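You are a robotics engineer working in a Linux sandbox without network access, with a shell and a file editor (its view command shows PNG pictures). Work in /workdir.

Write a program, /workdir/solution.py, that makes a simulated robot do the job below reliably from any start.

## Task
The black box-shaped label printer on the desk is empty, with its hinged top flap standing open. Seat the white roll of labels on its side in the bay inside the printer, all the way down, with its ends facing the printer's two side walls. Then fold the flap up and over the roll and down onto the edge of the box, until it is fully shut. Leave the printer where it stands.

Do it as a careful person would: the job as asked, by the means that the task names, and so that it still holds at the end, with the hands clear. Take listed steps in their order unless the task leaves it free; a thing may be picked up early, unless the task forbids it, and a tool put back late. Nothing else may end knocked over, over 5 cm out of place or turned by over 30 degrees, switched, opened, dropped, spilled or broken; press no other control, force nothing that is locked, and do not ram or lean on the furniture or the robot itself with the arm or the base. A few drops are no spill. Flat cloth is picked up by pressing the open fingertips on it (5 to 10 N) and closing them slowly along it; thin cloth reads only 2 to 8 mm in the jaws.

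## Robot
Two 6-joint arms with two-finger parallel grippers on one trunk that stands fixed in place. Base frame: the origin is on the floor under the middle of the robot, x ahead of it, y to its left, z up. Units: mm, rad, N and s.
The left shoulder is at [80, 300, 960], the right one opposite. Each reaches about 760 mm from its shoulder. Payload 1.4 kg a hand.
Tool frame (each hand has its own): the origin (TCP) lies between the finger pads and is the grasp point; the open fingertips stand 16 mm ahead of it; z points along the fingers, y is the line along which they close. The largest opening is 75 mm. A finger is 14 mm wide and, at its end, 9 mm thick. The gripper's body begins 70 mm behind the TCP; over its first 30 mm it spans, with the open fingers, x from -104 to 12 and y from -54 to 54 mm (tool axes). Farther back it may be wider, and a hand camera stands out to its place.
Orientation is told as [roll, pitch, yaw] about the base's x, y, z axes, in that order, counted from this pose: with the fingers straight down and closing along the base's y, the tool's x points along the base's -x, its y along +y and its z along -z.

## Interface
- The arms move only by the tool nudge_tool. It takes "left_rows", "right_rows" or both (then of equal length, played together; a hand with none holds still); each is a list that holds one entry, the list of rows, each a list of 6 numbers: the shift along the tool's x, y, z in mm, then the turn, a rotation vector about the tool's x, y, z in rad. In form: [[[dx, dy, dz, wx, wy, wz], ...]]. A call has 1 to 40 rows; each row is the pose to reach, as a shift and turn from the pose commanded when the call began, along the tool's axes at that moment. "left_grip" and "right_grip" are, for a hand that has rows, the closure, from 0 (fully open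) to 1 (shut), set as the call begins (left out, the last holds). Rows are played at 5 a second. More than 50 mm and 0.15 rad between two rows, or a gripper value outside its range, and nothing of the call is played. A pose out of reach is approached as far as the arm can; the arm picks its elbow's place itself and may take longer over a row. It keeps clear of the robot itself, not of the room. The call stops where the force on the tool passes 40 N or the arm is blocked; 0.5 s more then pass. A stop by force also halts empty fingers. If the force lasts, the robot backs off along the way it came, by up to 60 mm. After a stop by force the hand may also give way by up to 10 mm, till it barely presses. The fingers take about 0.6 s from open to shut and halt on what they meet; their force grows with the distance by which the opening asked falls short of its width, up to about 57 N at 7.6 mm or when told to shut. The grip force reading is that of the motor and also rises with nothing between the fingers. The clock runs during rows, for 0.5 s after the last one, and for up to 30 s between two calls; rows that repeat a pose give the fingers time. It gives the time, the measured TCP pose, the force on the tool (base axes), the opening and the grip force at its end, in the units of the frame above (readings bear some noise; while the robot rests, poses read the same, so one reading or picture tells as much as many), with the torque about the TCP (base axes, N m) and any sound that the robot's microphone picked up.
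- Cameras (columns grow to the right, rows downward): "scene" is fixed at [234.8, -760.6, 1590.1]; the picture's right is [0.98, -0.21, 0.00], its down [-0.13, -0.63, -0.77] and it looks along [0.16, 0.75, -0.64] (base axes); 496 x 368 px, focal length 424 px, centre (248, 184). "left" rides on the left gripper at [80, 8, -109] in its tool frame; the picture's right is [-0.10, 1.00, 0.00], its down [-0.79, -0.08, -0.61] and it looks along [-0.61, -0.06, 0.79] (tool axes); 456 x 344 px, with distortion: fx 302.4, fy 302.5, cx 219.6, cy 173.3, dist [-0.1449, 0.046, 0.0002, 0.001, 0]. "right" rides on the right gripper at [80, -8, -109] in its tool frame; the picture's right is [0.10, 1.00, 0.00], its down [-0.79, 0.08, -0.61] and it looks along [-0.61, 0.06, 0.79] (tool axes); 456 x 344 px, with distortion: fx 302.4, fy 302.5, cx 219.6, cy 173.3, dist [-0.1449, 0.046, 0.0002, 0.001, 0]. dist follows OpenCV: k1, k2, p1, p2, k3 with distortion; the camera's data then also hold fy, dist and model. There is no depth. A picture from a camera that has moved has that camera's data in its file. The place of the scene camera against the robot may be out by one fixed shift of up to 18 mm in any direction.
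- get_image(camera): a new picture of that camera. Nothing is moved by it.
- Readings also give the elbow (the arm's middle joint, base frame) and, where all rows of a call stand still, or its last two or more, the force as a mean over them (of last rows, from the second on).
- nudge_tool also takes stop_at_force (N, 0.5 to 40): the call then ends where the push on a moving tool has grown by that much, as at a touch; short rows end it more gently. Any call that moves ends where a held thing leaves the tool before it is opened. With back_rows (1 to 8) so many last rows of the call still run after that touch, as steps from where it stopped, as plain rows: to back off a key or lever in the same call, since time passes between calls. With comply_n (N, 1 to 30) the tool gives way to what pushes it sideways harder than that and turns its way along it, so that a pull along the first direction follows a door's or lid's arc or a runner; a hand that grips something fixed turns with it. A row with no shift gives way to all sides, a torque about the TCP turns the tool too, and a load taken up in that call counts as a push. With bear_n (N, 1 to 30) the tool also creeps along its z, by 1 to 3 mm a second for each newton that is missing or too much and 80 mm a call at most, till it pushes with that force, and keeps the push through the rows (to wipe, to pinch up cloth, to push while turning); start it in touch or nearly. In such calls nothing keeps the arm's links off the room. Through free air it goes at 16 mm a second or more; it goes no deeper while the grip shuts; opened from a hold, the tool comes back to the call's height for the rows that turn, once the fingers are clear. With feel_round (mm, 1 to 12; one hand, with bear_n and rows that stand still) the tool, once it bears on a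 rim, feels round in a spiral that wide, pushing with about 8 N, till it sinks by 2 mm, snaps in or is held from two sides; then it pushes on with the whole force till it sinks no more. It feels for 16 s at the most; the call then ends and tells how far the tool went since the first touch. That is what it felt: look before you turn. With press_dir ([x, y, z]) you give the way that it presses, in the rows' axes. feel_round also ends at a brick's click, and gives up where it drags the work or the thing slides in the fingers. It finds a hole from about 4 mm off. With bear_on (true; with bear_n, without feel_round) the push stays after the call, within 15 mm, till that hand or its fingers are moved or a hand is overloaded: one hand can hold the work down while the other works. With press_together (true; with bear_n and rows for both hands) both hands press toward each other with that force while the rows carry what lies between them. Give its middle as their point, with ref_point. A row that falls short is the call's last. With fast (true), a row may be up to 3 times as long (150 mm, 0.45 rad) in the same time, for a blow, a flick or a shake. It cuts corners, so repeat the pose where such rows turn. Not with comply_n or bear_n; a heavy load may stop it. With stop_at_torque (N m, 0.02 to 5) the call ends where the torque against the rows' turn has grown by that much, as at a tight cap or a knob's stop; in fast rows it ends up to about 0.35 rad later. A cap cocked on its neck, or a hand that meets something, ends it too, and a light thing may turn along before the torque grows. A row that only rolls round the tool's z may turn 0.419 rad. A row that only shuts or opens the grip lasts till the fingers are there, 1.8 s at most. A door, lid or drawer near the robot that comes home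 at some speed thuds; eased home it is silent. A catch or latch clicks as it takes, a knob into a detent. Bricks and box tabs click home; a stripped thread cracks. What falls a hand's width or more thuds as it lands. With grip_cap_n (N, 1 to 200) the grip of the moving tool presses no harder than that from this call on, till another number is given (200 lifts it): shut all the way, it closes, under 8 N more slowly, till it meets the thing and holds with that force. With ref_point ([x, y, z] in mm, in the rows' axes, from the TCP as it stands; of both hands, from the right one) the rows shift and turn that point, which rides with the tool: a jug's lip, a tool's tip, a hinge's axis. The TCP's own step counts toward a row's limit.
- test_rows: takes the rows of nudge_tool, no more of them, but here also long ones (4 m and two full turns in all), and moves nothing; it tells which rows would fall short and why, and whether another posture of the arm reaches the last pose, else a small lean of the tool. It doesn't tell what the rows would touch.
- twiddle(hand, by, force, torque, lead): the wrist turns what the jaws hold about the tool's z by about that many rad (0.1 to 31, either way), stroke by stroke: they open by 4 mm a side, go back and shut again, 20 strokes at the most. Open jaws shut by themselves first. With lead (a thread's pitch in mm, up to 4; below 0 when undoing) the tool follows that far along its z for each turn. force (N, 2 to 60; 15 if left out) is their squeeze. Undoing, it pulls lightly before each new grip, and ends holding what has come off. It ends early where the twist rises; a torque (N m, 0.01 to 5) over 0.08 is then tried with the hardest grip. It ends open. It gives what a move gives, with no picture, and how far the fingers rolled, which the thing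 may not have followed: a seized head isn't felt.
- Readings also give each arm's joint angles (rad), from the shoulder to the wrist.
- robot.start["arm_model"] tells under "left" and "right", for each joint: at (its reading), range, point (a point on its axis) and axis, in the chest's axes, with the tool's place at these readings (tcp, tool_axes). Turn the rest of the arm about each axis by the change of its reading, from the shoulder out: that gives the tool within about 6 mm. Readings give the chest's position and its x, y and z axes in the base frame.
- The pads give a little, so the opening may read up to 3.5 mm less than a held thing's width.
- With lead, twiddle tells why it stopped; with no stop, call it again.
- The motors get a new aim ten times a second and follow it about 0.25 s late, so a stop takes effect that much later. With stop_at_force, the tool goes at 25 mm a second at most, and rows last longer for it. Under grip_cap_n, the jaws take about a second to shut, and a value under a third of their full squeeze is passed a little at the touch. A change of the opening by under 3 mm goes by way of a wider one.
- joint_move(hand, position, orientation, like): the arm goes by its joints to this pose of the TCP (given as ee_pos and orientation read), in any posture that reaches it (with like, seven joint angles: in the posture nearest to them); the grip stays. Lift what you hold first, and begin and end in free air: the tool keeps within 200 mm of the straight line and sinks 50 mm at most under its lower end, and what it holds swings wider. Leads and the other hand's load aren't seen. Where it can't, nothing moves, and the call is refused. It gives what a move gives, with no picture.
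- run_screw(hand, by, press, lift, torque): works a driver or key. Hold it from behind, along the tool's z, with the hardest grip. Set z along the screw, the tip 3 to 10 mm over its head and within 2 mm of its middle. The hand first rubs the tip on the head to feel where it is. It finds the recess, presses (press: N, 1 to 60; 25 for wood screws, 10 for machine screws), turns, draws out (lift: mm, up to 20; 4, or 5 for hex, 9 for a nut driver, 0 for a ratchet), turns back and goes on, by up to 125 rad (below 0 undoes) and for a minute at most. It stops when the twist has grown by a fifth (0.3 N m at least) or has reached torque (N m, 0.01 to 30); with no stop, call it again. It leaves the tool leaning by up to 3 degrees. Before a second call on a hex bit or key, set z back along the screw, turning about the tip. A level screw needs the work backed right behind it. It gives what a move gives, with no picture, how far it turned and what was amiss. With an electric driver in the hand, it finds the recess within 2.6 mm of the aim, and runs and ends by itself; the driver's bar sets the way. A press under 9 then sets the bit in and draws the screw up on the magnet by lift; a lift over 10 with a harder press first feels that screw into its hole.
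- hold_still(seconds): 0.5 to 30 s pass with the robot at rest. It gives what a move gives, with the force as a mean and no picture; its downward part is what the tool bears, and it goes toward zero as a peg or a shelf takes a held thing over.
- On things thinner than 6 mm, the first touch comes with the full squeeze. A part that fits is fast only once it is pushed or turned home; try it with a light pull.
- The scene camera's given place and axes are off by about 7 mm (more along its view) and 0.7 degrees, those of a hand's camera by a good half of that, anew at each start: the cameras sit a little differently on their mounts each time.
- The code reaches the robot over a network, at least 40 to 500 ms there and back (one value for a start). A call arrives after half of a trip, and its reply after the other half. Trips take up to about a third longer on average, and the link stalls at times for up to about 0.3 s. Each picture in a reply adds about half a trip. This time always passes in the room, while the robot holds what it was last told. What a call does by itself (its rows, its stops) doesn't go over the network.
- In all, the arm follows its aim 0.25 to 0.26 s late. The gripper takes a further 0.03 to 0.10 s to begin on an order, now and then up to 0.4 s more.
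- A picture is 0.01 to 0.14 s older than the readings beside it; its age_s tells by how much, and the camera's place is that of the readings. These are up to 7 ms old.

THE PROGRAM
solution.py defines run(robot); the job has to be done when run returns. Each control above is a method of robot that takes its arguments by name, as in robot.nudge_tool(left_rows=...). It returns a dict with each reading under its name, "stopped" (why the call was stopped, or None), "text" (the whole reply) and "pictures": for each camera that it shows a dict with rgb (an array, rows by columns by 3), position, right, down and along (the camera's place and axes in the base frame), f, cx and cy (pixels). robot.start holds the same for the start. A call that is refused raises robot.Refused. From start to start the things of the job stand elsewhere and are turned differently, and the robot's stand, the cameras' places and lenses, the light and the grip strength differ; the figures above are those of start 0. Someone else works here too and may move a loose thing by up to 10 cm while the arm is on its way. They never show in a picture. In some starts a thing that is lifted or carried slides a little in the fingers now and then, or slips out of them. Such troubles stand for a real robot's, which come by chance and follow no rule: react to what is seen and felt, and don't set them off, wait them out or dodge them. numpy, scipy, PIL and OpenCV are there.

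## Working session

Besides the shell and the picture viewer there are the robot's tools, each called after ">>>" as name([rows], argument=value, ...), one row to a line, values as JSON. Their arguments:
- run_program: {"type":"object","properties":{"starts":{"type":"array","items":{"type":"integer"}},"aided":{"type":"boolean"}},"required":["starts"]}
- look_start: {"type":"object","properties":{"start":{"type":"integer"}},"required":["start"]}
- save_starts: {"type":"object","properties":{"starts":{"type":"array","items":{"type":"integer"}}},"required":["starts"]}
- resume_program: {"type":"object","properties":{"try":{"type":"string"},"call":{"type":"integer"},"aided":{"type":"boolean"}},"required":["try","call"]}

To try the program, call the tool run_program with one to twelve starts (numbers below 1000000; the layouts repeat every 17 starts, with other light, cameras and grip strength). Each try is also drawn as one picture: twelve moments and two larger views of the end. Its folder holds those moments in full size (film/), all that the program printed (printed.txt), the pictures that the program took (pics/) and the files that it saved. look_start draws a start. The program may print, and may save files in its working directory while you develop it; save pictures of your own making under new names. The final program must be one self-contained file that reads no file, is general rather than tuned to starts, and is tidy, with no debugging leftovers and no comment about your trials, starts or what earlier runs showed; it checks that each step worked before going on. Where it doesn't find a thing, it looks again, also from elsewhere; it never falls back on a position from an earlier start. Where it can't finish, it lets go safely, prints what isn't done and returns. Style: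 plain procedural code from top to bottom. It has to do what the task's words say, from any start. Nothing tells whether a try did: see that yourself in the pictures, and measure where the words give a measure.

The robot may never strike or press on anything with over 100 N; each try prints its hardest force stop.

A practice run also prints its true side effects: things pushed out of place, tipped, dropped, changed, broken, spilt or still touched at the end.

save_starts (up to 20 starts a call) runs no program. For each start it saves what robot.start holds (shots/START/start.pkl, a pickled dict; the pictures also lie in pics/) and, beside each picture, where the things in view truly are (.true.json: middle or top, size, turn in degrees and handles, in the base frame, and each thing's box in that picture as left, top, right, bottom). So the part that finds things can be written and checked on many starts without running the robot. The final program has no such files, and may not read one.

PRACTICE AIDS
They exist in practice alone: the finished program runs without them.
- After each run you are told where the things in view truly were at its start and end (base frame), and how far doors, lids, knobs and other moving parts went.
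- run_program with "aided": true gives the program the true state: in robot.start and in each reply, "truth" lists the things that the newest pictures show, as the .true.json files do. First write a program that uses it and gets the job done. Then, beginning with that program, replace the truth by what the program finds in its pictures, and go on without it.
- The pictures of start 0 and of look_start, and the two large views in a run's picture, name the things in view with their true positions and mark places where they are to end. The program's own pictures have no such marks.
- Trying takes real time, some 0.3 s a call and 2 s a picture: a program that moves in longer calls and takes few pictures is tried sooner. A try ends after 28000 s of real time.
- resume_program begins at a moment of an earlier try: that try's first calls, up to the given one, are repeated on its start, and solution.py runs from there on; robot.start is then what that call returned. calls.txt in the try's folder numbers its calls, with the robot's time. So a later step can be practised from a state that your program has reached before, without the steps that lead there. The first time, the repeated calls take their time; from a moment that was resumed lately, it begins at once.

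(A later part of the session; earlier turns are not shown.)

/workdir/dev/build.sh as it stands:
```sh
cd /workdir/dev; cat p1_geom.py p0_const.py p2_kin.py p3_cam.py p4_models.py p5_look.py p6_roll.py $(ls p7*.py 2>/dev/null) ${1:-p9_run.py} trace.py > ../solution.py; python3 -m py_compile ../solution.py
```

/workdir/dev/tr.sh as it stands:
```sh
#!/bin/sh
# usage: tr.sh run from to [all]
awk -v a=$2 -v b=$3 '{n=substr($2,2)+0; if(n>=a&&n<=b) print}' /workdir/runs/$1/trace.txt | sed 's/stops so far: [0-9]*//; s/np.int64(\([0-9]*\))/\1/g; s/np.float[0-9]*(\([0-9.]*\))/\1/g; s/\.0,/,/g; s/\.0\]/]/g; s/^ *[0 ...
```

```bash
cd /workdir/dev; cat p5_look.py p7_lid.py p9_run.py trace.py
```

```text
# ---------------------------------------------------------------- looking

def look_scene(job):
    """A picture from the fixed camera, with the arms masked."""
    view = make_view(job.robot.get_image(camera="scene")["pictures"]["scene"])
    view.pose = job.scene_fix @ view.pose
    view.pivot, view.doubt = view.pose, (6, 0.012)
    for arm in job.arms:
        centres, radii = arm_balls(arm, joints_now(job, arm)[None])
        points = apply(inv(view.pose), centres[0])
        for uv, depth, radius in zip(pixels(view, points), points[:, 2], radii):
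            if depth > 50:
                cv2.circle(view.clear, (int(uv[0]), int(uv[1])), int((radius + 8) * view.focal[0] / depth), 0, -1)
    trace(job, "look", None, view=view)
    return view


def look(job, arm):
    """A picture from the hand at rest, with the camera's corrected pose and the fingers masked."""
    for _ in range(3):
        view = make_view(job.robot.get_image(camera=arm.name)["pictures"][arm.name])
        if np.linalg.norm(view.pose[:3, 3] - apply(read_pose(job.reply, arm.name), arm.given_mount[:3, 3])) < 2:
            break
        job.reply = job.robot.hold_still(seconds=1.0)
        trace(job, "swing", arm)
    view.pivot = tool_pose(job, arm)
    view.pose = view.pivot @ arm.mount
    view.doubt = (3, 0.012) if arm.sightings else (5, 0.05)
    mask_fingers(view, arm.mount, job.reply[arm.name + "_grip_width"])
    trace(job, "look", arm, view=view)
    return view


def look_at(job, arm, point, distance, leans=(0, 0.15, 0.3, 0.45, 0.6, 0.8)):
    """Bring the hand to where its camera has the point in clear view, and take a picture. None if it can't."""
    heading = np.arctan2(*(point - apply(arm.chest, arm.points[0]))[1::-1])
    options, costs = [], []
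    for turn in (0, -0.3, 0.3, -0.6, 0.6):
        for lean in leans:
            for scale in (1, 0.85, 1.2):
                hand = frame(turn=(heading + turn) * Z) @ frame(turn=-lean * Y) @ DOWNWARD
                seen = apply(hand @ arm.mount, scale * distance * unit(np.array([0, -0.2, 1])))
                if (point - seen)[2] > DESK + 135:
                    options.append([frame(point - seen) @ hand])
                    costs.append(abs(turn) + lean + 2 * abs(scale - 1))
    best = choose(job, arm, options, costs, 35 if arm.sightings else 55) if options else None
    if best is None or not travel(job, arm, options[best][0]):
        return None
    return look(job, arm)


def calibrate_mount(job, arm):
    """Find how the camera sits on the hand from the outline of the open fingers."""
    view = make_view(job.robot.get_image(camera=arm.name)["pictures"][arm.name])
    given = inv(read_pose(job.reply, arm.name)) @ view.pose
    edges = finger_edges(arm.name, 75.0)
    found = fit_edges(view, lambda *_: edges, lambda x: inv(frame(4 * x[:3]) @ given @ frame(turn=0.006 * x[3:])),
                      6, (24, 20, 14, 10, 6, 4, 3, 2))
    if found.share > max(arm.mount_share, 0.4):
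        arm.mount, arm.mount_share = inv(found.pose), found.share
    trace(job, "mount", arm, share=found.share, x=found.x)
    return arm.mount_share > 0.75


def calibrate_joints(job):
    """Fit the joints' offsets and the printer's place to all that the hands have seen of the printer."""
    def errors(x):
        printer = frame([*x[:2], DESK], x[2] * Z)
        parts = [(x[:3] - job.printer_guess) / job.printer_doubt, x[3:] / np.tile(OFFSET_SPREAD, 2)]
        for arm, offsets in zip(job.arms, x[3:].reshape(2, 7)):
            for joints, seen in arm.sightings:
                parts.append(pose_errors((printer @ seen)[None], forward(arm, joints + offsets)[0])[0] / 2)
        return np.concatenate(parts)
    x = least_squares(errors, np.append(job.printer_guess, np.zeros(14)), loss="soft_l1", x_scale="jac").x
    job.printer = frame([*x[:2], DESK], x[2] * Z)
    for arm, offsets in zip(job.arms, x[3:].reshape(2, 7)):
        arm.offsets = offsets
    trace(job, "calibrate", None, printer=x[:3], left=np.degrees(x[3:10]), right=np.degrees(x[10:]))


def on_desk(pose):
    return frame([*pose[:2, 3], DESK], yaw_of(pose) * Z)


def see_printer(job, view, doubt):
    """The printer's fit near its last known place, else anywhere in the picture, else None."""
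    found = None if job.printer is None else fit_printer(view, job.printer, doubt, job.lid)
    if found is not None and found.good:
        found = refit_printer(view, found.world, job.lid)
    if found is None or not found.good or found.share < 0.62:
        fits = [fit for fit in (found, find_printer(view, job.lid)) if fit and fit.good]
        found = max(fits, key=lambda fit: fit.share, default=None)
    trace(job, "printer", None, fit=found)
    return found


def sight_printer(job, arm, view):
    """Find the printer in a hand's picture and use that to calibrate the arm."""
    found = view and sweep_for_printer(view, job.printer)
    trace(job, "printer", None, fit=found)
    if found and found.good:
        arm.sightings.append((joints_now(job, arm), inv(arm.mount @ found.pose)))
        calibrate_joints(job)


def locate_printer(job):
    """Find the printer, and calibrate both arms and the scene camera against it."""
    left = job.arms[0]
    for y in (None, 300, 120, None, -60, None):
        if y is not None:
            travel(job, left, frame([300, y, 1060], -0.3 * Y) @ DOWNWARD)
        else:
            rest(job, left)
        first = find_printer(look_scene(job) if y is None else look(job, left))
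        if first is None:
            continue
        job.printer = on_desk(first.world)
        job.printer_guess = np.append(job.printer[:2, 3], yaw_of(job.printer))
        job.printer_doubt = np.array([14, 14, 0.01] if y is None else [30, 30, 0.1])
        for arm in job.arms:
            arm.sightings, arm.offsets = [], np.zeros(7)
        for arm in job.arms:
            for distance, side in ((320, 0), (340, -40), (270, 40), (380, 0)):
                if len(arm.sightings) < 2:
                    sight_printer(job, arm, look_at(job, arm, apply(job.printer, [side - 20, side, 55]), distance))
            rest(job, arm)
        again = see_printer(job, look_scene(job), 20)
        moved = again and y is None and np.linalg.norm(again.world[:2, 3] - first.world[:2, 3]) > 15
        if left.sightings and not moved:
            job.scene_fix = job.printer @ inv(again.world) if again else np.eye(4)
            return True
    return False


def check_printer(job):
    """Take note if the scene camera shows that the printer no longer stands where it stood."""
    found = see_printer(job, look_scene(job), 12)
    if found and np.linalg.norm(found.world[:2, 3] - job.printer[:2, 3]) > 12:
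        job.printer = on_desk(found.world)


def squared(roll):
    """The same roll with its frame's y level, and stood straight if it is on end."""
    if upright(roll):
        return frame(roll[:3, 3], np.pi / 2 * Y)
    return frame(roll[:3, 3], yaw_of(roll) * Z) @ frame(turn=-np.arcsin(roll[2, 0]) * Y)


def over_printer(job, roll):
    return box_distance(apply(inv(job.printer), roll[:3, 3])[:2], [BOX_FRONT, -BOX_HALF], [BOX_BACK, BOX_HALF]) < 15


def seated(job, roll):
    local = inv(job.printer) @ roll
    return bool(np.all(np.abs(local[:3, 3] - SEAT * Z) < [8, 8, 6]) and np.abs(local[::2, 0]).max() < 0.1)


def see_roll_in_printer(job, view):
    """The roll's pose if the picture shows it in or on the printer, else None. Also places the printer anew."""
    expected = job.printer @ frame(SEAT * Z, np.pi / 2 * Z)
    printer = see_printer(job, without_roll(view, expected), 12)
    if printer is None:
        return None
    job.printer = on_desk(printer.world)
    found = max((fit_roll_in(view, printer.world, printer.world @ frame([x, y, SEAT], np.pi / 2 * Z), 3)
                 for x in (-4, 0, 4) for y in (-2, 2)), key=lambda fit: fit.share)
    if not found.good or found.share < 0.7:
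        fits = [fit for fit in (found, find_roll_in(view, printer.world)) if fit and fit.good]
        found = max(fits, key=lambda fit: fit.share, default=None)
    trace(job, "inside", None, fit=found, rel=found and inv(printer.world) @ found.world)
    if found is None or not over_printer(job, found.world):
        return None
    return squared(job.printer @ inv(printer.world) @ found.world)


def locate_roll(job):
    """Look for the roll: in the printer if it was last there, with the scene camera, then from the hands."""
    left = job.arms[0]
    last, job.roll = job.roll, None
    places = [(480, -150), (480, -350), (640, -150), (640, -350), (450, 0), (480, 350), (640, 350), (700, 100)]
    plan = ["scene"] + ([] if last is None else [last[:2, 3]]) + ["printer"] + places
    if last is not None and over_printer(job, last):
        plan.insert(0, "printer")
    for step in plan:
        if isinstance(step, str) and step == "printer":
            rest(job, job.arms[1])
            view = look_at(job, left, apply(job.printer, [0, 0, 50]), 250, (-0.1, 0, 0.15, 0.3, 0.45))
            job.roll = view and see_roll_in_printer(job, view)
        else:
            if isinstance(step, str):
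                for arm in job.arms:
                    rest(job, arm)
                view = look_scene(job)
            else:
                arm = job.arms[int(step[1] < job.printer[1, 3])]
                rest(job, job.arms[arm.side > 0])
                view = look_at(job, arm, np.append(step, DESK + ROLL_RADIUS), 340)
            found = view and find_roll(view, job.ruled_out)
            trace(job, "roll", None, fit=found)
            if found and not over_printer(job, found.world):
                job.roll = squared(found.world)
        if job.roll is not None:
            return True
    return False


# ---------------------------------------------------------------- shutting the lid

def fit_lid(view, printer, degrees):
    """Fit the printer's outline with the lid at this angle. Its merit asks for a dark lid as well."""
    angle = np.radians(degrees)
    found = fit_edges(view, lambda *where: printer_outline(*where, angle), placing(view, printer, 8, 0.05), 9,
                      reaches_for(view, printer, 10))
    lid = 1 - paint(view, [pixels(view, apply(found.pose, outline(view, found.pose, lid_corners(angle))))], 0)
    shown = cv2.erode(lid, np.ones((5, 5))) * view.clear
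    found.dark = (dark_cue(view) * shown).sum() / (shown.sum() + 1)
    found.degrees, found.world, found.merit = degrees, view.pose @ found.pose, found.share * found.dark
    return found


def find_lid(view, printer):
    """The fit of the lid's angle that explains the picture best."""
    fits = [fit_lid(view, printer, degrees) for degrees in range(0, 101, 5)]
    best = max(fits, key=lambda fit: fit.merit)
    fits += [fit_lid(view, best.world, best.degrees + change) for change in (-2.5, 0, 2.5) if best.degrees + change >= 0]
    trace(None, "lidfit", None, fits=[(f.degrees, round(float(f.share), 2), round(float(f.dark), 2)) for f in sorted(fits, key=lambda f: -f.merit)[:5]])
    return max(fits, key=lambda fit: fit.merit)


def see_lid(job):
    """Measure the lid's angle from the right hand, else from the left one or the scene. False if none shows it."""
    for arm in (job.arms[1], job.arms[0], None):
        for other in job.arms:
            if other is not arm:
                rest(job, other)
        view = look_at(job, arm, apply(job.printer, [-20, 0, 90]), 380, (0.3, 0.45, 0.6, 0.8)) if arm else look_scene(job)
        if view is None:
            continue
        found = find_lid(view, job.printer)
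        if found.merit > 0.55 and found.score > 60:
            job.lid = np.radians(found.degrees)
            return True
    return False


def straddling(job, angle, flip, lean, gap, depth):
    """The tool's pose with the lid's front edge between the open fingers, gap from the upper one, depth behind the TCP."""
    edge = apply(lid_frame(angle), LID_EDGE)
    turn = frame(turn=-lean * Y) @ frame(turn=(0.5 + flip) * np.pi * Z) @ DOWNWARD
    return job.printer @ frame(edge) @ turn @ frame([0, (37.5 - gap) * (1 - 2 * flip), depth])


def pull_lid(job, arm):
    """Hook the upper finger over the lid's edge and draw the lid over the roll, till it is half shut."""
    angles = np.linspace(job.lid, LID_HALF_SHUT, 8)
    options, costs = [], []
    for flip in (0, 1):
        for extra in (0, -0.08, 0.08, 0.16, 0.24):
            leans = extra + np.interp(angles, np.radians([40, 90]), [1.22, 0.9])
            options.append([straddling(job, angles[0], flip, leans[0] + 0.05, 28, -60),
                            straddling(job, angles[0], flip, leans[0], 20, 36),
                            *[straddling(job, angle, flip, lean, 2, 36) for angle, lean in zip(angles[1:], leans[1:])],
                            straddling(job, angles[-1], flip, leans[-1], 25, -50)])
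            costs.append(abs(extra))
    best = choose(job, arm, options, costs, 8, ("lid",))
    trace(job, "pull", arm, best=best)
    if best is None:
        return
    before, hooked, *arc, after = options[best]
    if not travel(job, arm, before):
        return
    if move(job, arm, hooked, 12):
        follow(job, arm, solve_joints(arm, arc)[0], 10)
        job.lid, before = LID_HALF_SHUT, after
    move(job, arm, before, 12)


def pressing(job, angle, heading, lean, gap=0):
    """The tool's pose with the shut fingertips gap over the lid's flat top."""
    spot = apply(lid_frame(angle), [-115, 0, LID_PROFILE[3][1] + gap])
    return job.printer @ frame(spot, heading * Z) @ frame(turn=-lean * Y) @ DOWNWARD @ frame(-16 * Z)


def press_lid(job, arm):
    """Follow the lid down with the fingertips on its top, and press it home."""
    angles = np.linspace(job.lid + 0.2, 0, 8)
    heading = np.arctan2(*(job.printer[:3, 3] - apply(arm.chest, arm.points[0]))[1::-1]) - yaw_of(job.printer)
    extras = np.arange(0, 0.55, 0.1)
    options = [[pressing(job, angles[0], heading, 0.15 + extra + 0.35 * angles[0], 15),
                *[pressing(job, angle, heading, 0.15 + extra + 0.35 * angle) for angle in angles[1:]],
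                pressing(job, 0, heading, 0.15 + extra, 45)] for extra in extras]
    best = choose(job, arm, options, extras, 10, ("lid",))
    trace(job, "press", arm, best=best)
    if best is None or not travel(job, arm, options[best][0]):
        return
    set_grip(job, arm, 1.0)
    *arc, home, after = options[best][1:]
    if follow(job, arm, solve_joints(arm, arc + [home])[0], 7):
        move(job, arm, raised(home, -8), 4)
    move(job, arm, after, 10)
    set_grip(job, arm, 0.0)
    job.lid = 0.0


def shut_lid(job):
    """Go on until the lid is seen shut. Returns what is amiss, or None."""
    left, right = job.arms
    job.clicked = False
    for _ in range(7):
        rest(job, right)
        if job.lid > np.radians(62):
            pull_lid(job, left)
        else:
            press_lid(job, left)
        if not see_lid(job):
            return "the lid could not be seen"
        if job.lid < np.radians(6 if job.clicked else 1):
            return None
    return "the lid is not fully shut"


# ---------------------------------------------------------------- the job

def get_ready(job):
    """Lift the hands out of the way and calibrate their cameras."""
    for arm in job.arms:
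        take_aim(job, arm)
        move(job, arm, raised(tool_pose(job, arm), 60))
        rest(job, arm)
        for y in (340, 220, 420):
            if calibrate_mount(job, arm):
                break
            travel(job, arm, frame([340, arm.side * y, 1030], -0.2 * Y) @ DOWNWARD)
        rest(job, arm)


def run(robot):
    job = SimpleNamespace(robot=robot, reply=robot.start, printer=None, lid=LID_OPEN, roll=None, roll_known=False,
                          ruled_out=[], clicked=False, scene_fix=np.eye(4), arms=[make_arm(robot.start, hand) for hand in ("left", "right")])
    get_ready(job)
    amiss = "the printer was not found" if not locate_printer(job) else load_roll(job) or shut_lid(job)
    for arm in job.arms:
        rest(job, arm)
    print("Not done: " + amiss if amiss else "Done: the roll is seated and the lid is shut.")



import pickle as _pk
_LOG=[]; _GL=[]; _TR={}
def _fmt(v):
    if isinstance(v,SimpleNamespace):
        s=f"[sh {v.share:.2f} n {v.seen}"+(f" wh {v.white:.2f}" if hasattr(v,'white') else '')+(f' r {v.rough:.2f}' if hasattr(v,'rough') else '')
        return s+(' '+_fmt(v.world) if hasattr(v,'world') else '')+']'
    if isinstance(v,np.ndarray) and v.shape==(4,4):
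        return '('+' '.join(f'{a:.1f}' for a in v[:3,3])+f' yaw {np.degrees(yaw_of(v)):.1f} up {np.degrees(np.arcsin(np.clip(v[2,0],-1,1))):.1f})'
    if isinstance(v,np.ndarray): return '['+' '.join(f'{a:.2f}' for a in v.ravel())+']'
    if isinstance(v,float): return f'{v:.2f}'
    return str(v)
def trace(job,tag,arm=None,**kw):
    job=job or _TR['job']; _TR['job']=job
    r=job.reply; t=f"{r.get('time_s',0):6.1f} #{_TR.get('n',0)} {tag} {arm.name[0] if arm else '-'}"
    if tag=='look':
        v=kw['view']; T={a['name']:a for a in _TR.get('truth') or []}
        _LOG.append(dict(n=_TR.get('n'),hand=arm.name if arm else 'scene',view={k:(x.astype(np.uint8) if k in('rgb','clear') else x) for k,x in vars(v).items() if k not in('grey','tint')},truth=T,printer=job.printer,roll=job.roll,held=arm.held if arm else None,mount=arm.mount if arm else None,reply={k:x for k,x in r.items() if k not in('pictures','text','truth')}))
        s=f'{t} pic{len(_LOG)-1}'
        if 'label roll' in T: s+=f" TRUE roll {T['label roll']['centre']} {T['label roll'].get('yaw')} {T['label roll'].get('tilt')}"
        if 'label printer' in T: s+=f" prn {T['label printer']['centre']} {T['label printer'].get('yaw')}"
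        if 'label printer lid' in T: s+=f" lid {T['label printer lid']['now']}"
        print(s,file=_OUT); return
    if tag=='glide':
        _GL.append((_TR.get('n'),arm.name,arm.held is not None,kw['target'],kw['way'],arm.aim,joints_now(job,arm),arm.lags)); return
    if tag=='play':
        h=arm.name; extra=[l for l in r['text'].split('\n') if not l.startswith(('left_','right_','chest','time_s','left joints','right joints'))]
        print(t,_fmt(tool_pose(job,arm)),'F',r.get(h+'_mean force',r[h+'_wrist_force']),'w',r[h+'_grip_width'],'lag',np.round(1000*(arm.aim-joints_now(job,arm)))[[0,1,3,4,5,6]].astype(int).tolist(),r['stopped'] or '',*extra,file=_OUT); return
    print(t,*[f'{k}={_fmt(v)}' for k,v in kw.items()],file=_OUT)
class _Rob:
    def __init__(s,r): s.r=r; s.start=r.start; s.Refused=r.Refused
    def __getattr__(s,k):
        def f(*a,**kw):
            o=getattr(s.r,k)(*a,**kw); _TR['n']=_TR.get('n',0)+1; _TR['truth']=o.get('truth'); return o
        return f
_run=run
def run(robot):
    global _OUT
    _OUT=open('trace.txt','w')
    try: _run(_Rob(robot))
    finally:
        _OUT.close(); _pk.dump(_LOG,open('log.pkl','wb')); _pk.dump(_GL,open('glides.pkl','wb'))
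```

```bash
cd /workdir/dev; cat p6_roll.py; cat t3_run.py t5_run.py; cat dg.py
```

```text
# ---------------------------------------------------------------- handling the roll

def hold(lean, tilt):
    """The roll in the tool's frame: deep in the fingers unless the desk is in the way, by its near end if it slants."""
    depth = np.interp(max(abs(lean), 0.6 * abs(tilt)), [0.2, 0.48], [-2, 4])
    return frame(depth * Z, tilt * Y) @ frame(np.interp(tilt, [-0.75, -0.3, 0.3, 0.75], [20, -5, -5, -20]) * X)


def hand_on(roll, flip, lean, held):
    """The tool's pose on the roll: flip turns the hand end for end, lean tips it about the roll's axis."""
    return roll @ frame(turn=lean * X) @ frame(turn=flip * np.pi * Z) @ DOWNWARD @ inv(held)


def in_bay(printer, height):
    return printer @ frame(height * Z, np.pi / 2 * Z)


def plan_grip(job, arm, tilts, margin, near=None):
    """The best (flip, lean, held) for taking the roll with this hand, or None. Tilts slant the roll in the jaws."""
    roll = job.roll
    if not over_printer(job, roll):
        roll = raised(roll, DESK + (ROLL_HALF if upright(roll) else ROLL_RADIUS) - roll[2, 3])
    leans = np.arange(24) * np.pi / 12 if upright(roll) else np.linspace(-0.48, 0.48, 13)
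    grips = [(flip, lean, hold(lean, tilt)) for flip in (0, 1) for lean in leans for tilt in tilts]
    options = [[backed(hand_on(roll, *grip), distance) for distance in (0, 66)] for grip in grips]
    costs = [np.arccos(-poses[0][2, 2]) + abs(grip[2][0, 2]) for poses, grip in zip(options, grips)]
    best = choose(job, arm, options, costs, margin, ("roll", "arm"), near)
    return None if best is None else grips[best]


def see_roll(job, arm, doubt):
    """Where the hand's camera sees the roll now, its x kept the way of job.roll's; None if it doesn't."""
    view = look(job, arm)
    if over_printer(job, job.roll):
        found = fit_roll_in(view, job.printer, job.roll, min(doubt, 15))
        found.good |= found.share > 0.38 and found.white > 0.9
    else:
        found = fit_roll(view, job.roll, doubt)
        found.good |= found.sharp and found.rough < 0.3 or found.share > 0.48 and found.white > 0.85
        if not found.good or found.share < 0.7:
            fits = [fit for fit in (found, find_roll(view)) if fit and fit.good]
            found = max(fits, key=lambda fit: fit.share, default=found)
    trace(job, "roll", arm, fit=found)
    if not found.good:
        return None
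    return squared(found.world @ frame(turn=np.pi * Z * (found.world[:3, 0] @ job.roll[:3, 0] < 0)))


def see_held(job, arm, view):
    """Measure how the roll sits in the fingers. False if it isn't there."""
    fits = []
    for tilt in (0, -0.25, 0.25):
        def place(x):
            return inv(arm.mount) @ arm.held @ frame([8, 1, 6] * x[:3], [0, tilt + 0.12 * x[3], 0.03 * x[4]])
        fits.append(fit_edges(view, roll_edges, place, 5, (24, 17, 12, 8, 6, 4, 3, 2, 2), 500))
        if fits[-1].share > 0.7:
            break
    found = max(fits, key=lambda fit: fit.score)
    trace(job, "held", arm, fit=found, held=arm.mount @ found.pose)
    if found.share > 0.45:
        arm.held = arm.mount @ found.pose
    return found.share > 0.45


def gripping(job, arm):
    return 62 < job.reply[arm.name + "_grip_width"] < 73.5


def line_up(job, arm, grip):
    """Steer the open hand to just over the roll. The pose to grip it in, or None if it has gone elsewhere."""
    above = [hand_on(job.roll, *grip) @ frame([x, 0, -z]) for x, z in ((30, 115), (18, 95), (0, 95), (0, 80), (0, 66))]
    start = choose(job, arm, [[pose] for pose in above], range(len(above)), 3, ("roll",))
    if start is None or not travel(job, arm, above[start]):
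        return None
    for attempt in range(7):
        seen = see_roll(job, arm, 10 if attempt else 30)
        if seen is None:
            if attempt == 0:
                job.ruled_out.append(job.roll)
            return None
        moved = np.linalg.norm(seen[:3, 3] - job.roll[:3, 3])
        turned = np.arccos(min(seen[:3, 0] @ job.roll[:3, 0], 1))
        job.roll = seen
        if moved > 35 or turned > 0.3:
            job.roll_known = True
            return None
        goal = hand_on(seen, *grip)
        off = inv(goal) @ tool_pose(job, arm)
        if abs(off[1, 3]) < 1.8 + 0.4 * attempt and abs(off[0, 3]) < 6 and off[2, 3] > -75 and moved < 8:
            return goal
        if not settle(job, arm, backed(goal, 60), 1.6):
            return None
    return None


def held_well(job, arm):
    return see_held(job, arm, look(job, arm)) and np.all(np.abs(inv(arm.held)[:3, 3]) < [30, 8, 10])


def pick_up(job, arm, grip):
    """Take the roll up, steering by the hand's camera. False, with the hand open and clear, if that failed."""
    job.roll_known = False
    rest(job, job.arms[arm.side > 0])
    goal = line_up(job, arm, grip)
    if goal is None:
        return False
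    arm.held = grip[2]
    if (move(job, arm, backed(goal, 30), 12) and move(job, arm, goal, 12) and settle(job, arm, goal, 3)
            and held_well(job, arm)):
        set_grip(job, arm, 1.0)
        height = DESK + 140 - job.roll[2, 3] if over_printer(job, job.roll) else 0
        if gripping(job, arm) and move(job, arm, raised(tool_pose(job, arm), max(height, 32)), 10):
            if gripping(job, arm) and held_well(job, arm):
                return True
            if gripping(job, arm):
                move(job, arm, raised(goal, max(arm.held[2, 3] - grip[2][2, 3], 0)), 8)
    let_go(job, arm)
    return False


def let_go(job, arm, distance=70):
    """Open the fingers and draw them back along their length."""
    job.roll, job.roll_known = squared(tool_pose(job, arm) @ arm.held), False
    arm.held = None
    if job.reply[arm.name + "_grip_width"] > 10:
        set_grip(job, arm, 0.0)
    start = tool_pose(job, arm)
    for part in (0.4, 1):
        move(job, arm, backed(start, part * distance), 12)
    if job.reply[arm.name + "_grip_width"] < 73:
        set_grip(job, arm, 0.0)


def plan_staging(job, arm, held):
    """A pose beside the printer in which this hand can lay the roll and the left one can take it, or None."""
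    spots = [frame([x, y, ROLL_RADIUS], yaw * Z) for x in (-100, -70, -40) for y in (-150, -175, -200, -225)
             for yaw in np.arange(12) * np.pi / 12]
    grips = [(flip, lean) for flip in (0, 1) for lean in np.linspace(-0.39, 0.39, 7)]
    costs = []
    for hand, holding in ((arm, held), (job.arms[0], hold(0.3, 0))):
        joints, room = solve_joints(hand, [backed(hand_on(job.printer @ spot, *grip, holding), distance)
                                           for spot in spots for grip in grips for distance in (0, 70)])
        joints, room = joints[::2], room.reshape(-1, 2).min(1)
        gap = clearance(job, hand, joints, ("roll", "arm", "desk"))
        usable = (room > 0.08) & (gap > 15) & (clearance(job, hand, joints, ("roll", "arm", "box", "lid")) > 0)
        cost = np.tile(np.abs(grips)[:, 1], len(spots)) + 3 * np.maximum(0.25 - room, 0) + np.maximum(35 - gap, 0) / 50
        costs.append(np.where(usable, cost, np.inf).reshape(len(spots), -1))
    rolls_off = np.array([abs(spot[1, 0]) * (20 - spot[0, 3]) / 400 for spot in spots])
    total = costs[0].min(1) + 1.5 * costs[1].min(1) + rolls_off
    best = total.argmin()
    trace(job, "stage", arm, total=total[best], spot=spots[best])
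    if not np.isfinite(total[best]):
        return None
    return hand_on(job.printer @ spots[best], *grips[costs[0][best].argmin()], np.eye(4))


def set_down(job, arm, spot):
    """Lay the held roll on the desk, in the pose spot if there is one and a way to it, and let go."""
    if spot is None or not carry(job, arm, raised(spot, 25) @ inv(arm.held)):
        spot = tool_pose(job, arm) @ arm.held
        spot = raised(spot, DESK + ROLL_RADIUS + (ROLL_HALF - 10) * abs(spot[2, 0]) - spot[2, 3])
    laid = False
    if gripping(job, arm) and not over_printer(job, spot):
        see_held(job, arm, look(job, arm))
        settle(job, arm, raised(spot, 12) @ inv(arm.held), 2.5)
        laid = move(job, arm, raised(spot, -3) @ inv(arm.held), 5) and gripping(job, arm)
    let_go(job, arm)
    job.roll_known = laid


def restage(job):
    """Lay the roll where the left hand can take it for seating. False if no hand has a grip on it."""
    tilts = (-0.75, 0.75) if upright(job.roll) else np.linspace(-0.9, 0.9, 13)
    for arm in job.arms[::-1]:
        grip = plan_grip(job, arm, tilts, 1 if over_printer(job, job.roll) else 6)
        spot = grip and plan_staging(job, arm, grip[2])
        if spot is not None:
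            if pick_up(job, arm, grip):
                set_down(job, arm, spot)
            return True
    return False


def roll_clear(job):
    """Roll the roll off the printer's side wall with one fingertip on top. False if it isn't there or in reach."""
    local = inv(job.printer) @ job.roll
    if abs(local[0, 0]) < 0.8 or not BOX_HALF + 20 < abs(local[1, 3]) < BOX_HALF + 80:
        return False
    away = job.roll[:3, 1] * np.sign(local[1, 1] * local[1, 3])
    grips = [(flip, 0, frame(turn=tilt * Y)) for flip in (0, 1) for tilt in np.linspace(-0.6, 0.6, 9)]
    options = [[frame(shift * away + height * Z) @ hand_on(job.roll, *grip)
                for shift, height in ((32, 90), (32, 43), (90, 43), (90, 90))] for grip in grips]
    for arm, other in (job.arms[::-1], job.arms):
        best = choose(job, arm, options, [abs(grip[2][0, 2]) for grip in grips], 2, ("roll", "arm"))
        if best is not None and rest(job, other) and travel(job, arm, options[best][0]):
            for pose in options[best][1:]:
                move(job, arm, pose, 6)
            return True
    return False


def plan_seating(job, arm):
    """How to hold the hand on the way down into the bay: its flip, and its lean at each of BAY_HEIGHTS."""
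    plans = [(flip, low + extra * np.array([1, 0.6, 0.3, 0]))
             for flip in (0, 1) for low in np.arange(0.06, 0.32, 0.04) for extra in (0, 0.05, 0.1, 0.15)]
    options = [[hand_on(in_bay(job.printer, height), flip, -lean, arm.held) for height, lean in zip(BAY_HEIGHTS, leans)]
               for flip, leans in plans]
    costs = [3 * abs(leans[3] - 0.13) + leans[0] - leans[3] for _, leans in plans]
    best = choose(job, arm, options, costs, 5, ("box",))
    trace(job, "plan", arm, plan=None if best is None else plans[best])
    return None if best is None else plans[best]


def see_bay(job, arm, printer):
    """Measure in one picture how the roll sits in the fingers and where the printer is, which is returned."""
    view = look(job, arm)
    see_held(job, arm, view)
    view = without_roll(view, view.pivot @ arm.held)
    view.doubt = (2, 0.008)
    found = refit_printer(view, printer)
    trace(job, "bay", arm, fit=found, rel=inv(found.world) @ view.pivot @ arm.held)
    return found.world if found.share > 0.42 and found.score > 35 else printer


def seat_roll(job, arm):
    """Line the held roll up over the bay and lower it between the guides. False if it isn't down there."""
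    check_printer(job)
    plan = plan_seating(job, arm)
    if plan is None:
        return False

    def over(printer, height):
        return hand_on(in_bay(printer, height), plan[0], -np.interp(-height, -BAY_HEIGHTS, plan[1]), arm.held)

    printer, inside = job.printer, False
    if not carry(job, arm, over(printer, BAY_HEIGHTS[0])):
        return False
    for _ in range(14):
        if not gripping(job, arm):
            return False
        printer = see_bay(job, arm, printer)
        off = inv(in_bay(printer, 0)) @ tool_pose(job, arm) @ arm.held
        along, across, height = np.abs(off[:3, 3])
        level = np.abs(off[1:3, 0]).max()
        inside = height < 91 and along < 4 and level < 0.06
        if inside:
            break
        if along < 1.3 and across < 3.5 and height < 108 and level < 0.025:
            move(job, arm, over(printer, min(height - 12, 86)), 6)
        else:
            if height < 99:
                move(job, arm, raised(tool_pose(job, arm), 104 - height), 8)
            settle(job, arm, over(printer, 103), 0.9)
    if not inside:
        if gripping(job, arm):
            move(job, arm, over(job.printer, BAY_HEIGHTS[0]), 10)
        return False
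    job.printer = on_desk(printer)
    lowest = max(BAY_HEIGHTS[-1] - arm.held[2, 3], SEAT + 3)
    for height in (lowest + 15, lowest + 4, lowest):
        if not move(job, arm, over(printer, height), 7):
            break
    return True


def load_roll(job):
    """Go on until the roll is seen seated in the bay. Returns what is amiss, or None."""
    left, right = job.arms
    bay_joints = solve_joints(left, hand_on(in_bay(job.printer, BAY_HEIGHTS[0]), 0, -0.2, hold(0, 0)))[0]
    misses, amiss = 0, "the roll was not found"
    for _ in range(20):
        if not job.roll_known and not locate_roll(job):
            if not job.ruled_out:
                break
            job.ruled_out = []
            continue
        if seated(job, job.roll):
            return None
        amiss = "the roll could not be seated"
        grip = None if upright(job.roll) else plan_grip(job, left, (0,), 6, bay_joints)
        if (grip is None or misses >= 2) and restage(job):
            misses = 0
        elif grip is None:
            job.roll_known = False
            if not roll_clear(job):
                amiss = "the roll lies where no hand can take it"
                job.ruled_out.append(job.roll)
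        elif not pick_up(job, left, grip):
            misses += 1
        elif seat_roll(job, left) or not gripping(job, left):
            let_go(job, left, 75)
        else:
            set_down(job, left, plan_staging(job, left, left.held))
    return amiss

_seat=seat_roll; _carry=carry; _ST={'n':0}
def seat_roll(job,arm):
    _ST['on']=_ST['n']<3
    r=_seat(job,arm); _ST['on']=False
    return r
def carry(job,arm,goal):
    if _ST.get('on'):
        _ST['n']+=1; _ST['on']=False
        rng=np.random.default_rng(int(abs(job.printer[0,3])*1e4)%100000+_ST['n'])
        v=-rng.uniform(5,110); u=rng.uniform(-30,5)+0.2*v; yaw=rng.normal()*0.004*v
        g=job.printer@frame([u,v,0],yaw*Z)@inv(job.printer)@goal
        trace(job,'sabotage',arm,u=u,v=v,yaw=yaw)
        _carry(job,arm,g); set_grip(job,arm,0.0); set_grip(job,arm,0.0)
        return False
    return _carry(job,arm,goal)
_shut=shut_lid
def shut_lid(job): return None

def load_roll(job):
    locate_roll(job); print(roll_clear(job)); locate_roll(job)
    return "test"
import sys,re,glob
def digest(run):
    out=[];last=None
    for l in open(f'/workdir/runs/{run}/trace.txt'):
        p=l.split(); n=p[1]; tag=p[2]; h=p[3]
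        if tag=='look':
            m=re.search(r'TRUE roll \[(.*?)\] (\S+) (\S+)',l)
            continue
        if tag=='play':
            x=l.split(']')[-1].strip()
            lag=[abs(int(a)) for a in re.search(r'lag \[(.*?)\]',l).group(1).split(',')]
            x=re.sub(r'stops so far: \d+','',x).strip()
            if x: out.append(f'{n}{h}!{x[:70]}')
            elif max(lag)>44: out.append(f'{n}{h}lag{max(lag)}')
        elif tag=='mount': 
            s=float(re.search(r'share=(\S+)',l).group(1))
            if s<.8: out.append(f'mount{s}')
        elif tag in('printer','roll','inside'):
            m=re.search(r'sh (\S+) n (\d+)',l)
            out.append(f'{tag[0].upper()}{h.strip("-")}'+(m.group(1)[1:] if m else '-'))
        elif tag=='held':
            m=re.search(r'sh (\S+) .*held=\((\S+) (\S+) (\S+) yaw (\S+) up (\S+)\)',l); v=[float(a) for a in m.groups()]
            if last is None or v[0]<.6 or max(abs(a-b) for a,b in zip(v[1:],last[1:]))>2: out.append(f'{n}H{h}{v[0]:.2f}({v[1]:.0f},{v[3]:.0f},{v[5]:.0f}°)')
            last=v
        elif tag=='bay':
            m=re.search(r'sh (\S+) .*rel=\((\S+) (\S+) (\S+) yaw (\S+) up (\S+)\)',l); v=[float(a) for a in m.groups()]
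            out.append(f'B{v[0]:.2f}({v[1]:.0f},{v[2]:.1f},{v[3]:.0f})'.replace('B0','B'))
        elif tag=='lidfit':
            m=re.search(r'\[\((\S+), (\S+), (\S+)\)',l); out.append(f'{n}L{m.group(1)}/{m.group(2)[1:]}')
        elif tag=='sabotage': out.append(l.split(None,2)[2].strip())
        elif tag in('stage','swing','pull','press','carry','plan'):
            out.append(f'{n}{tag}{h}'+('NONE' if 'None' in l or 'inf' in l else ''))
    print(run+':',' '.join(out))
for a in sys.argv[1:]:
    for r in sorted(glob.glob(f'/workdir/runs/{a}')): digest(r.split('/')[-1])
```

```bash
cd /workdir/dev; cat p9_run.py t3_run.py > /tmp/t.py; sh build.sh /tmp/t.py; echo built
```

```text
built
```

>>> run_program(starts=[35,41], aided=true)

```text
start 35: the program ran to its end; ended at 212 s after 83 calls; force stops 0; side effects: none; picture: runs/023_start35/film.png
truly, at the start (base frame, mm): label roll middle [431.0, -152.0, 785.0], turned 135.0 degrees; label printer roll bay top [535.0, 130.0, 758.0], turned -90.0 degrees; label printer lid middle [643.0, 130.0, 906.0], turned to 100.0 degrees (shut 0.0, open 100.0); label printer middle [508.0, 130.0, 787.0], turned -90.0 degrees; label feed button middle [418.0, 102.0, 790.0], slid to -0.0 (shut 0.0, open 2.0); middle desk drawer middle [500.0, 225.0, 654.0], slid to 0.0 (shut 0.0, open 320.0); right desk drawer middle [500.0, -404.0, 654.0], slid to 0.0 (shut 0.0, open 320.0); whiteboard eraser middle [710.0, 175.0, 764.0], turned -66.0 degrees; notebook middle [720.0, -410.0, 756.0], turned -99.0 degrees; rubber stamp middle [650.0, -550.0, 789.0], turned -55.0 degrees; mouse middle [760.0, 290.0, 766.0], turned -90.0 degrees; label printer cord middle [682.0, 79.0, 760.0]; stapler arm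 middle [766.0, -211.0, 791.0], turned to -0.0 degrees (shut 0.0, open 9.0); stapler middle [765.0, -210.0, 766.0], turned -62.0 degrees; mug middle [720.0, -20.0, 797.0], turned -120.0 degrees
truly, at the end (base frame, mm): label roll middle [535.0, 126.0, 793.0], turned -90.0 degrees; label printer lid middle [643.0, 130.0, 906.0], turned to 100.0 degrees (shut 0.0, open 100.0); label feed button middle [418.0, 102.0, 790.0], slid to -0.0 (shut 0.0, open 2.0); label printer middle [508.0, 130.0, 787.0], turned -90.0 degrees; right desk drawer middle [500.0, -404.0, 654.0], slid to 0.0 (shut 0.0, open 320.0); middle desk drawer middle [500.0, 225.0, 654.0], slid to 0.0 (shut 0.0, open 320.0)
truly, parts that move: label printer lid turns from 0 (shut) to 100 (open) degrees: 100 at the start, 100 to 100 on the way, 100 at the end; label feed button slides from 0 (shut) to 2 (open) mm: -0 at the start, -0 to -0 on the way, -0 at the end; middle desk drawer slides from 0 (shut) to 320 (open) mm: 0 at the start, 0 to 0 on the way, 0 at the end; right desk drawer slides from 0 (shut) to 320 (open) mm: 0 at the start, 0 to 0 on the way, 0 at the end; stapler arm turns from 0 (shut) to 9 (open) degrees: -0 at the start, -0 to -0 on the way, -0 at the end; right mouse button slides from 0 (shut) to 1 (open) mm: -0 at the start, -0 to -0 on the way, -0 at the end; left mouse button slides from 0 (shut) to 1 (open) mm: -0 at the start, -0 to -0 on the way, -0 at the end; number pad plus key slides from 0 (shut) to 2 (open) mm: -0 at the start, -0 to -0 on the way, -0 at the end
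Done: the roll is seated and the lid is shut.

start 41: the program ran to its end; ended at 388 s after 128 calls; force stops 0; side effects: none; picture: runs/023_start41/film.png
truly, at the start (base frame, mm): label roll middle [437.0, -133.0, 785.0], turned -127.0 degrees; label printer roll bay top [535.0, 130.0, 758.0], turned -90.0 degrees; label printer lid middle [643.0, 130.0, 906.0], turned to 100.0 degrees (shut 0.0, open 100.0); label printer middle [508.0, 130.0, 787.0], turned -90.0 degrees; label feed button middle [418.0, 102.0, 790.0], slid to -0.0 (shut 0.0, open 2.0); middle desk drawer middle [500.0, 225.0, 654.0], slid to 0.0 (shut 0.0, open 320.0); right desk drawer middle [500.0, -404.0, 654.0], slid to 0.0 (shut 0.0, open 320.0); whiteboard eraser middle [710.0, 175.0, 764.0], turned -66.0 degrees; notebook middle [720.0, -410.0, 756.0], turned -99.0 degrees; rubber stamp middle [650.0, -550.0, 789.0], turned -55.0 degrees; label printer cord middle [682.0, 79.0, 760.0]; stapler arm middle [766.0, -211.0, 791.0], turned to -0.0 degrees (shut 0.0, open 9.0); stapler middle [765.0, -210.0, 766.0], turned -62.0 degrees
truly, at the end (base frame, mm): label roll middle [537.0, 132.0, 808.0], turned -42.0 degrees; label printer lid middle [643.0, 130.0, 906.0], turned to 100.0 degrees (shut 0.0, open 100.0); label feed button middle [418.0, 102.0, 790.0], slid to -0.0 (shut 0.0, open 2.0); label printer middle [508.0, 130.0, 787.0], turned -90.0 degrees; middle desk drawer middle [500.0, 225.0, 654.0], slid to 0.0 (shut 0.0, open 320.0); right desk drawer middle [500.0, -404.0, 654.0], slid to 0.0 (shut 0.0, open 320.0)
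truly, parts that move: label printer lid turns from 0 (shut) to 100 (open) degrees: 100 at the start, 100 to 100 on the way, 100 at the end; label feed button slides from 0 (shut) to 2 (open) mm: -0 at the start, -0 to -0 on the way, -0 at the end; middle desk drawer slides from 0 (shut) to 320 (open) mm: 0 at the start, 0 to 0 on the way, 0 at the end; right desk drawer slides from 0 (shut) to 320 (open) mm: 0 at the start, 0 to 0 on the way, 0 at the end; stapler arm turns from 0 (shut) to 9 (open) degrees: -0 at the start, -0 to -0 on the way, -0 at the end; number pad plus key slides from 0 (shut) to 2 (open) mm: -0 at the start, -0 to -0 on the way, -0 at the end; number pad clear key slides from 0 (shut) to 2 (open) mm: -0 at the start, -0 to -0 on the way, -0 at the end; number pad dot key slides from 0 (shut) to 2 (open) mm: -0 at the start, -0 to -0 on the way, -0 at the end
Not done: the roll could not be seated
```

```bash
cd /workdir; python3 dev/dg.py '023*'; grep -o 'TRUE roll.*prn' runs/023_start41/trace.txt | uniq | tail -20
```

```text
023_start35: mount0.76 P.89 P.87 P.81 P.87 P.89 R.75 #21stager Rr.79 Rr.78 #29Hr0.72(-4,-1,0°) #32carryr #33r!stopped in row 9 (right hand): the held thing left the tool; the comma R.80 #39stager Rr.81 Rr.80 #52carryr #54Hr0.27(-6,6,-19°) #59rlag76 Rl.73 Rl.79 #70Hl0.73(-2,-1,-0°) P.83 #74planl sabotage l u=-5.73 v=-6.11 yaw=-0.02 #74carryl P.88 I.96
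023_start41: P.82 P.86 P.78 P.84 P.79 R.81 Rl.80 Rl.75 #32Hl0.73(-6,1,0°) #35Hl0.80(-6,1,0°) P.79 #36planl sabotage l u=-32.27 v=-49.93 yaw=-0.14 #36carryl P.79 I.61 P.79 I.90 #46stager Rr.90 P.84 I.92 #52stager Rr.90 P.81 I.87 #58stager Rr.91 P.80 I.91 #64stager Rr.90 P.80 I.60 P.80 I.92 #72stager Rr.89 P.81 I.91 #78stager Rr.91 P.80 I.61 P.80 I.87 #86stager Rr.91 P.84 I.90 #92stager Rr.90 P.80 I.59 P.79 I.92 #100stager Rr.91 P.83 I.58 P.80 I.87 #108stager Rr.91 P.81 I.91 #114stager Rr.91 P.81 I.60 P.81 I.58 P.80 I.91 #124stager Rr.90
TRUE roll [437.0, -133.0, 785.0] -127.0 0 prn
TRUE roll [441.0, -136.0, 785.0] -127.0 9 prn
TRUE roll [432.0, -126.0, 793.0] -128.0 12 prn
TRUE roll [537.0, 132.0, 808.0] -42.0 90 prn
```

View /workdir/runs/023_start41/film.png

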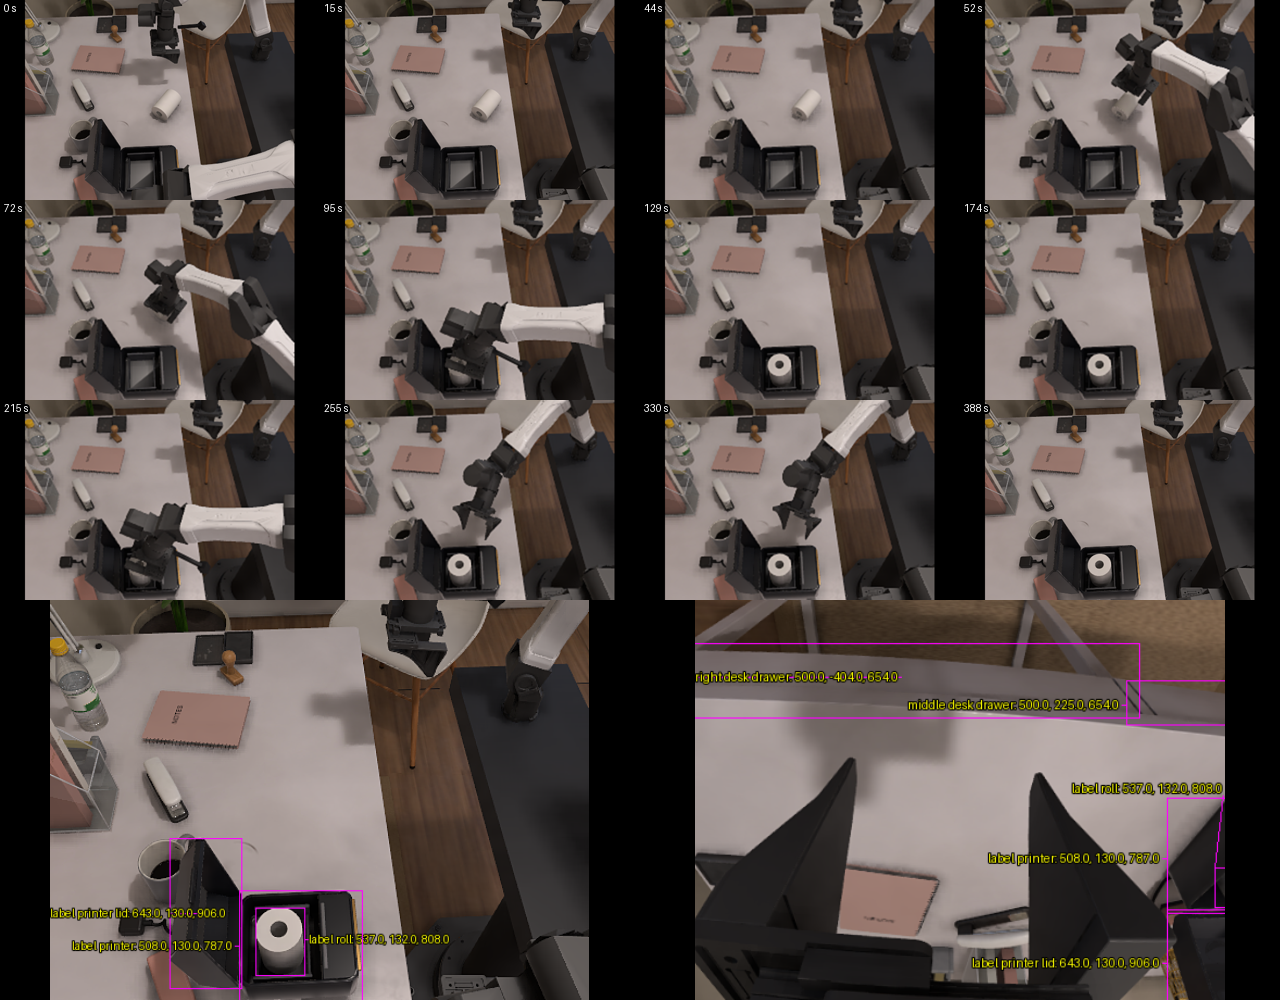

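```bash
cd /workdir; sh dev/tr.sh 023_start41 40 60 all | cut -c1-220
```

```text
#40 play l (497.3 81.6 881.3 yaw -97.3 up -0.2) F [4.34, -2.28, 0.04] w 74.8 lag [-3, -14, 3, -9, -12, 2] 
#41 play l (495.8 78.6 917.5 yaw -97.1 up 0.7) F [-1.1, 0.2, -1.4] w 74.8 lag [2, -17, -7, 6, -3, 3] 
#42 play l (487.1 82.0 961.3 yaw -97.2 up 0.4) F [-0.3, 0.2, -1] w 74.8 lag [3, -8, -11, 7, 4, 2] 
#43 play l (474.5 156.5 901.4 yaw 161.3 up -17.4) F [4.3, -2.8, -0.7] w 74.8 lag [-3, -14, 8, -7, -5, -7] 
#44 look l pic12 TRUE roll [537, 132, 808] -42.0 90 prn [508, 130, 787] -90.0 lid 100.0
#44 printer - fit=[sh 0.79 n 206 (532.1 137.6 749.6 yaw 1.4 up 0.6)]
#44 inside - fit=[sh 0.61 n 66 wh 0.72 (530.2 139.8 811.0 yaw -10.2 up 24.4)] rel=(-1.2 2.5 61.4 yaw -11.4 up 23.9)
#45 play l (472.0 159.5 900.3 yaw 160.8 up -16.8) F [0.5, -0.2, -0.4] w 74.8 lag [-4, -12, -1, 3, 2, -3] 
#46 look l pic13 TRUE roll [537, 132, 808] -42.0 90 prn [508, 130, 787] -90.0 lid 100.0
#46 printer - fit=[sh 0.79 n 202 (531.8 137.8 748.9 yaw 1.3 up 0.5)]
#46 inside - fit=[sh 0.90 n 116 wh 0.83 (534.7 139.2 807.9 yaw 7.6 up -89.0)] rel=(3.3 1.6 58.9 yaw -15.8 up -89.5)
#46 stage r total=0.75 spot=(-100.0 -150.0 35.0 yaw 105.0 up 0.0)
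#47 play l (261.3 339.7 967.4 yaw 179.9 up -6.2) F [2.9, -0.6, 2.1] w 74.8 lag [-5, -11, 14, 2, -5, -3] 
#48 play r (481.7 45.6 887.6 yaw -120.1 up -46.9) F [-3.5, -3.8, 0] w 74.8 lag [3, 12, -10, -5, -4, -5] 
#49 look r pic14 TRUE roll [537, 132, 808] -42.0 90 prn [508, 130, 787] -90.0 lid 100.0
#49 roll r fit=[sh 0.90 n 95 wh 0.56 (532.1 144.2 807.6 yaw 122.9 up -89.8)]
#50 play r (259.8 -341.6 965.9 yaw -180.0 up -6.4) F [-0.3, 2.2, -1.7] w 74.8 lag [-1, -4, -13, 9, 3, 1] 
#51 play l (475.7 160.5 899.6 yaw 161.1 up -17.4) F [-4.1, 1.7, -0.7] w 74.8 lag [6, 11, -9, -2, 2, 0] 
#52 look l pic15 TRUE roll [537, 132, 808] -42.0 90 prn [508, 130, 787] -90.0 lid 100.0
#52 printer - fit=[sh 0.84 n 189 (530.8 134.9 748.2 yaw 1.0 up 0.4)]
#52 inside - fit=[sh 0.92 n 117 wh 0.83 (533.8 136.3 807.2 yaw -0.9 up -88.9)] rel=(3.4 1.5 59.0 yaw -15.8 up -89.2)
#52 stage r total=0.75 spot=(-100.0 -150.0 35.0 yaw 105.0 up 0.0)
#53 play l (260.9 338.9 966.1 yaw -180.0 up -5.9) F [2.5, -0.9, 1.3] w 74.8 lag [-7, -12, 13, 6, -5, -4] 
#54 play r (481.5 43.4 887.1 yaw -120.6 up -46.6) F [-4.5, -3.1, -0.4] w 74.8 lag [6, 5, 5, -19, -1, -5] 
#55 look r pic16 TRUE roll [537, 132, 808] -42.0 90 prn [508, 130, 787] -90.0 lid 100.0
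#55 roll r fit=[sh 0.90 n 95 wh 0.56 (532.2 144.2 807.1 yaw 112.1 up -89.7)]
#56 play r (258.8 -339.3 964.2 yaw -179.8 up -5.9) F [0.7, 1.6, -1.5] w 74.8 lag [-6, -3, -12, 9, 3, -4] 
#57 play l (474.7 156.7 900.2 yaw 161.0 up -17.4) F [-5.6, 0.9, -1.5] w 74.8 lag [4, 8, -6, 1, 2, -5] 
#58 look l pic17 TRUE roll [537, 132, 808] -42.0 90 prn [508, 130, 787] -90.0 lid 100.0
#58 printer - fit=[sh 0.81 n 200 (530.5 135.3 748.2 yaw 1.1 up 0.3)]
#58 inside - fit=[sh 0.87 n 116 wh 0.82 (533.3 136.8 807.2 yaw 33.4 up -89.3)] rel=(3.2 1.6 59.0 yaw 29.8 up -89.7)
#58 stage r total=0.75 spot=(-100.0 -150.0 35.0 yaw 105.0 up 0.0)
#59 play l (258.5 339.2 964.7 yaw -180.0 up -5.7) F [-0.7, -2.1, -2] w 74.8 lag [-7, -8, 5, 8, -4, -5] 
#60 play r (481.5 45.1 887.8 yaw -120.0 up -47.2) F [-4.5, -3.6, -0.7] w 74.8 lag [3, 5, -2, -7, -5, -6] 
```

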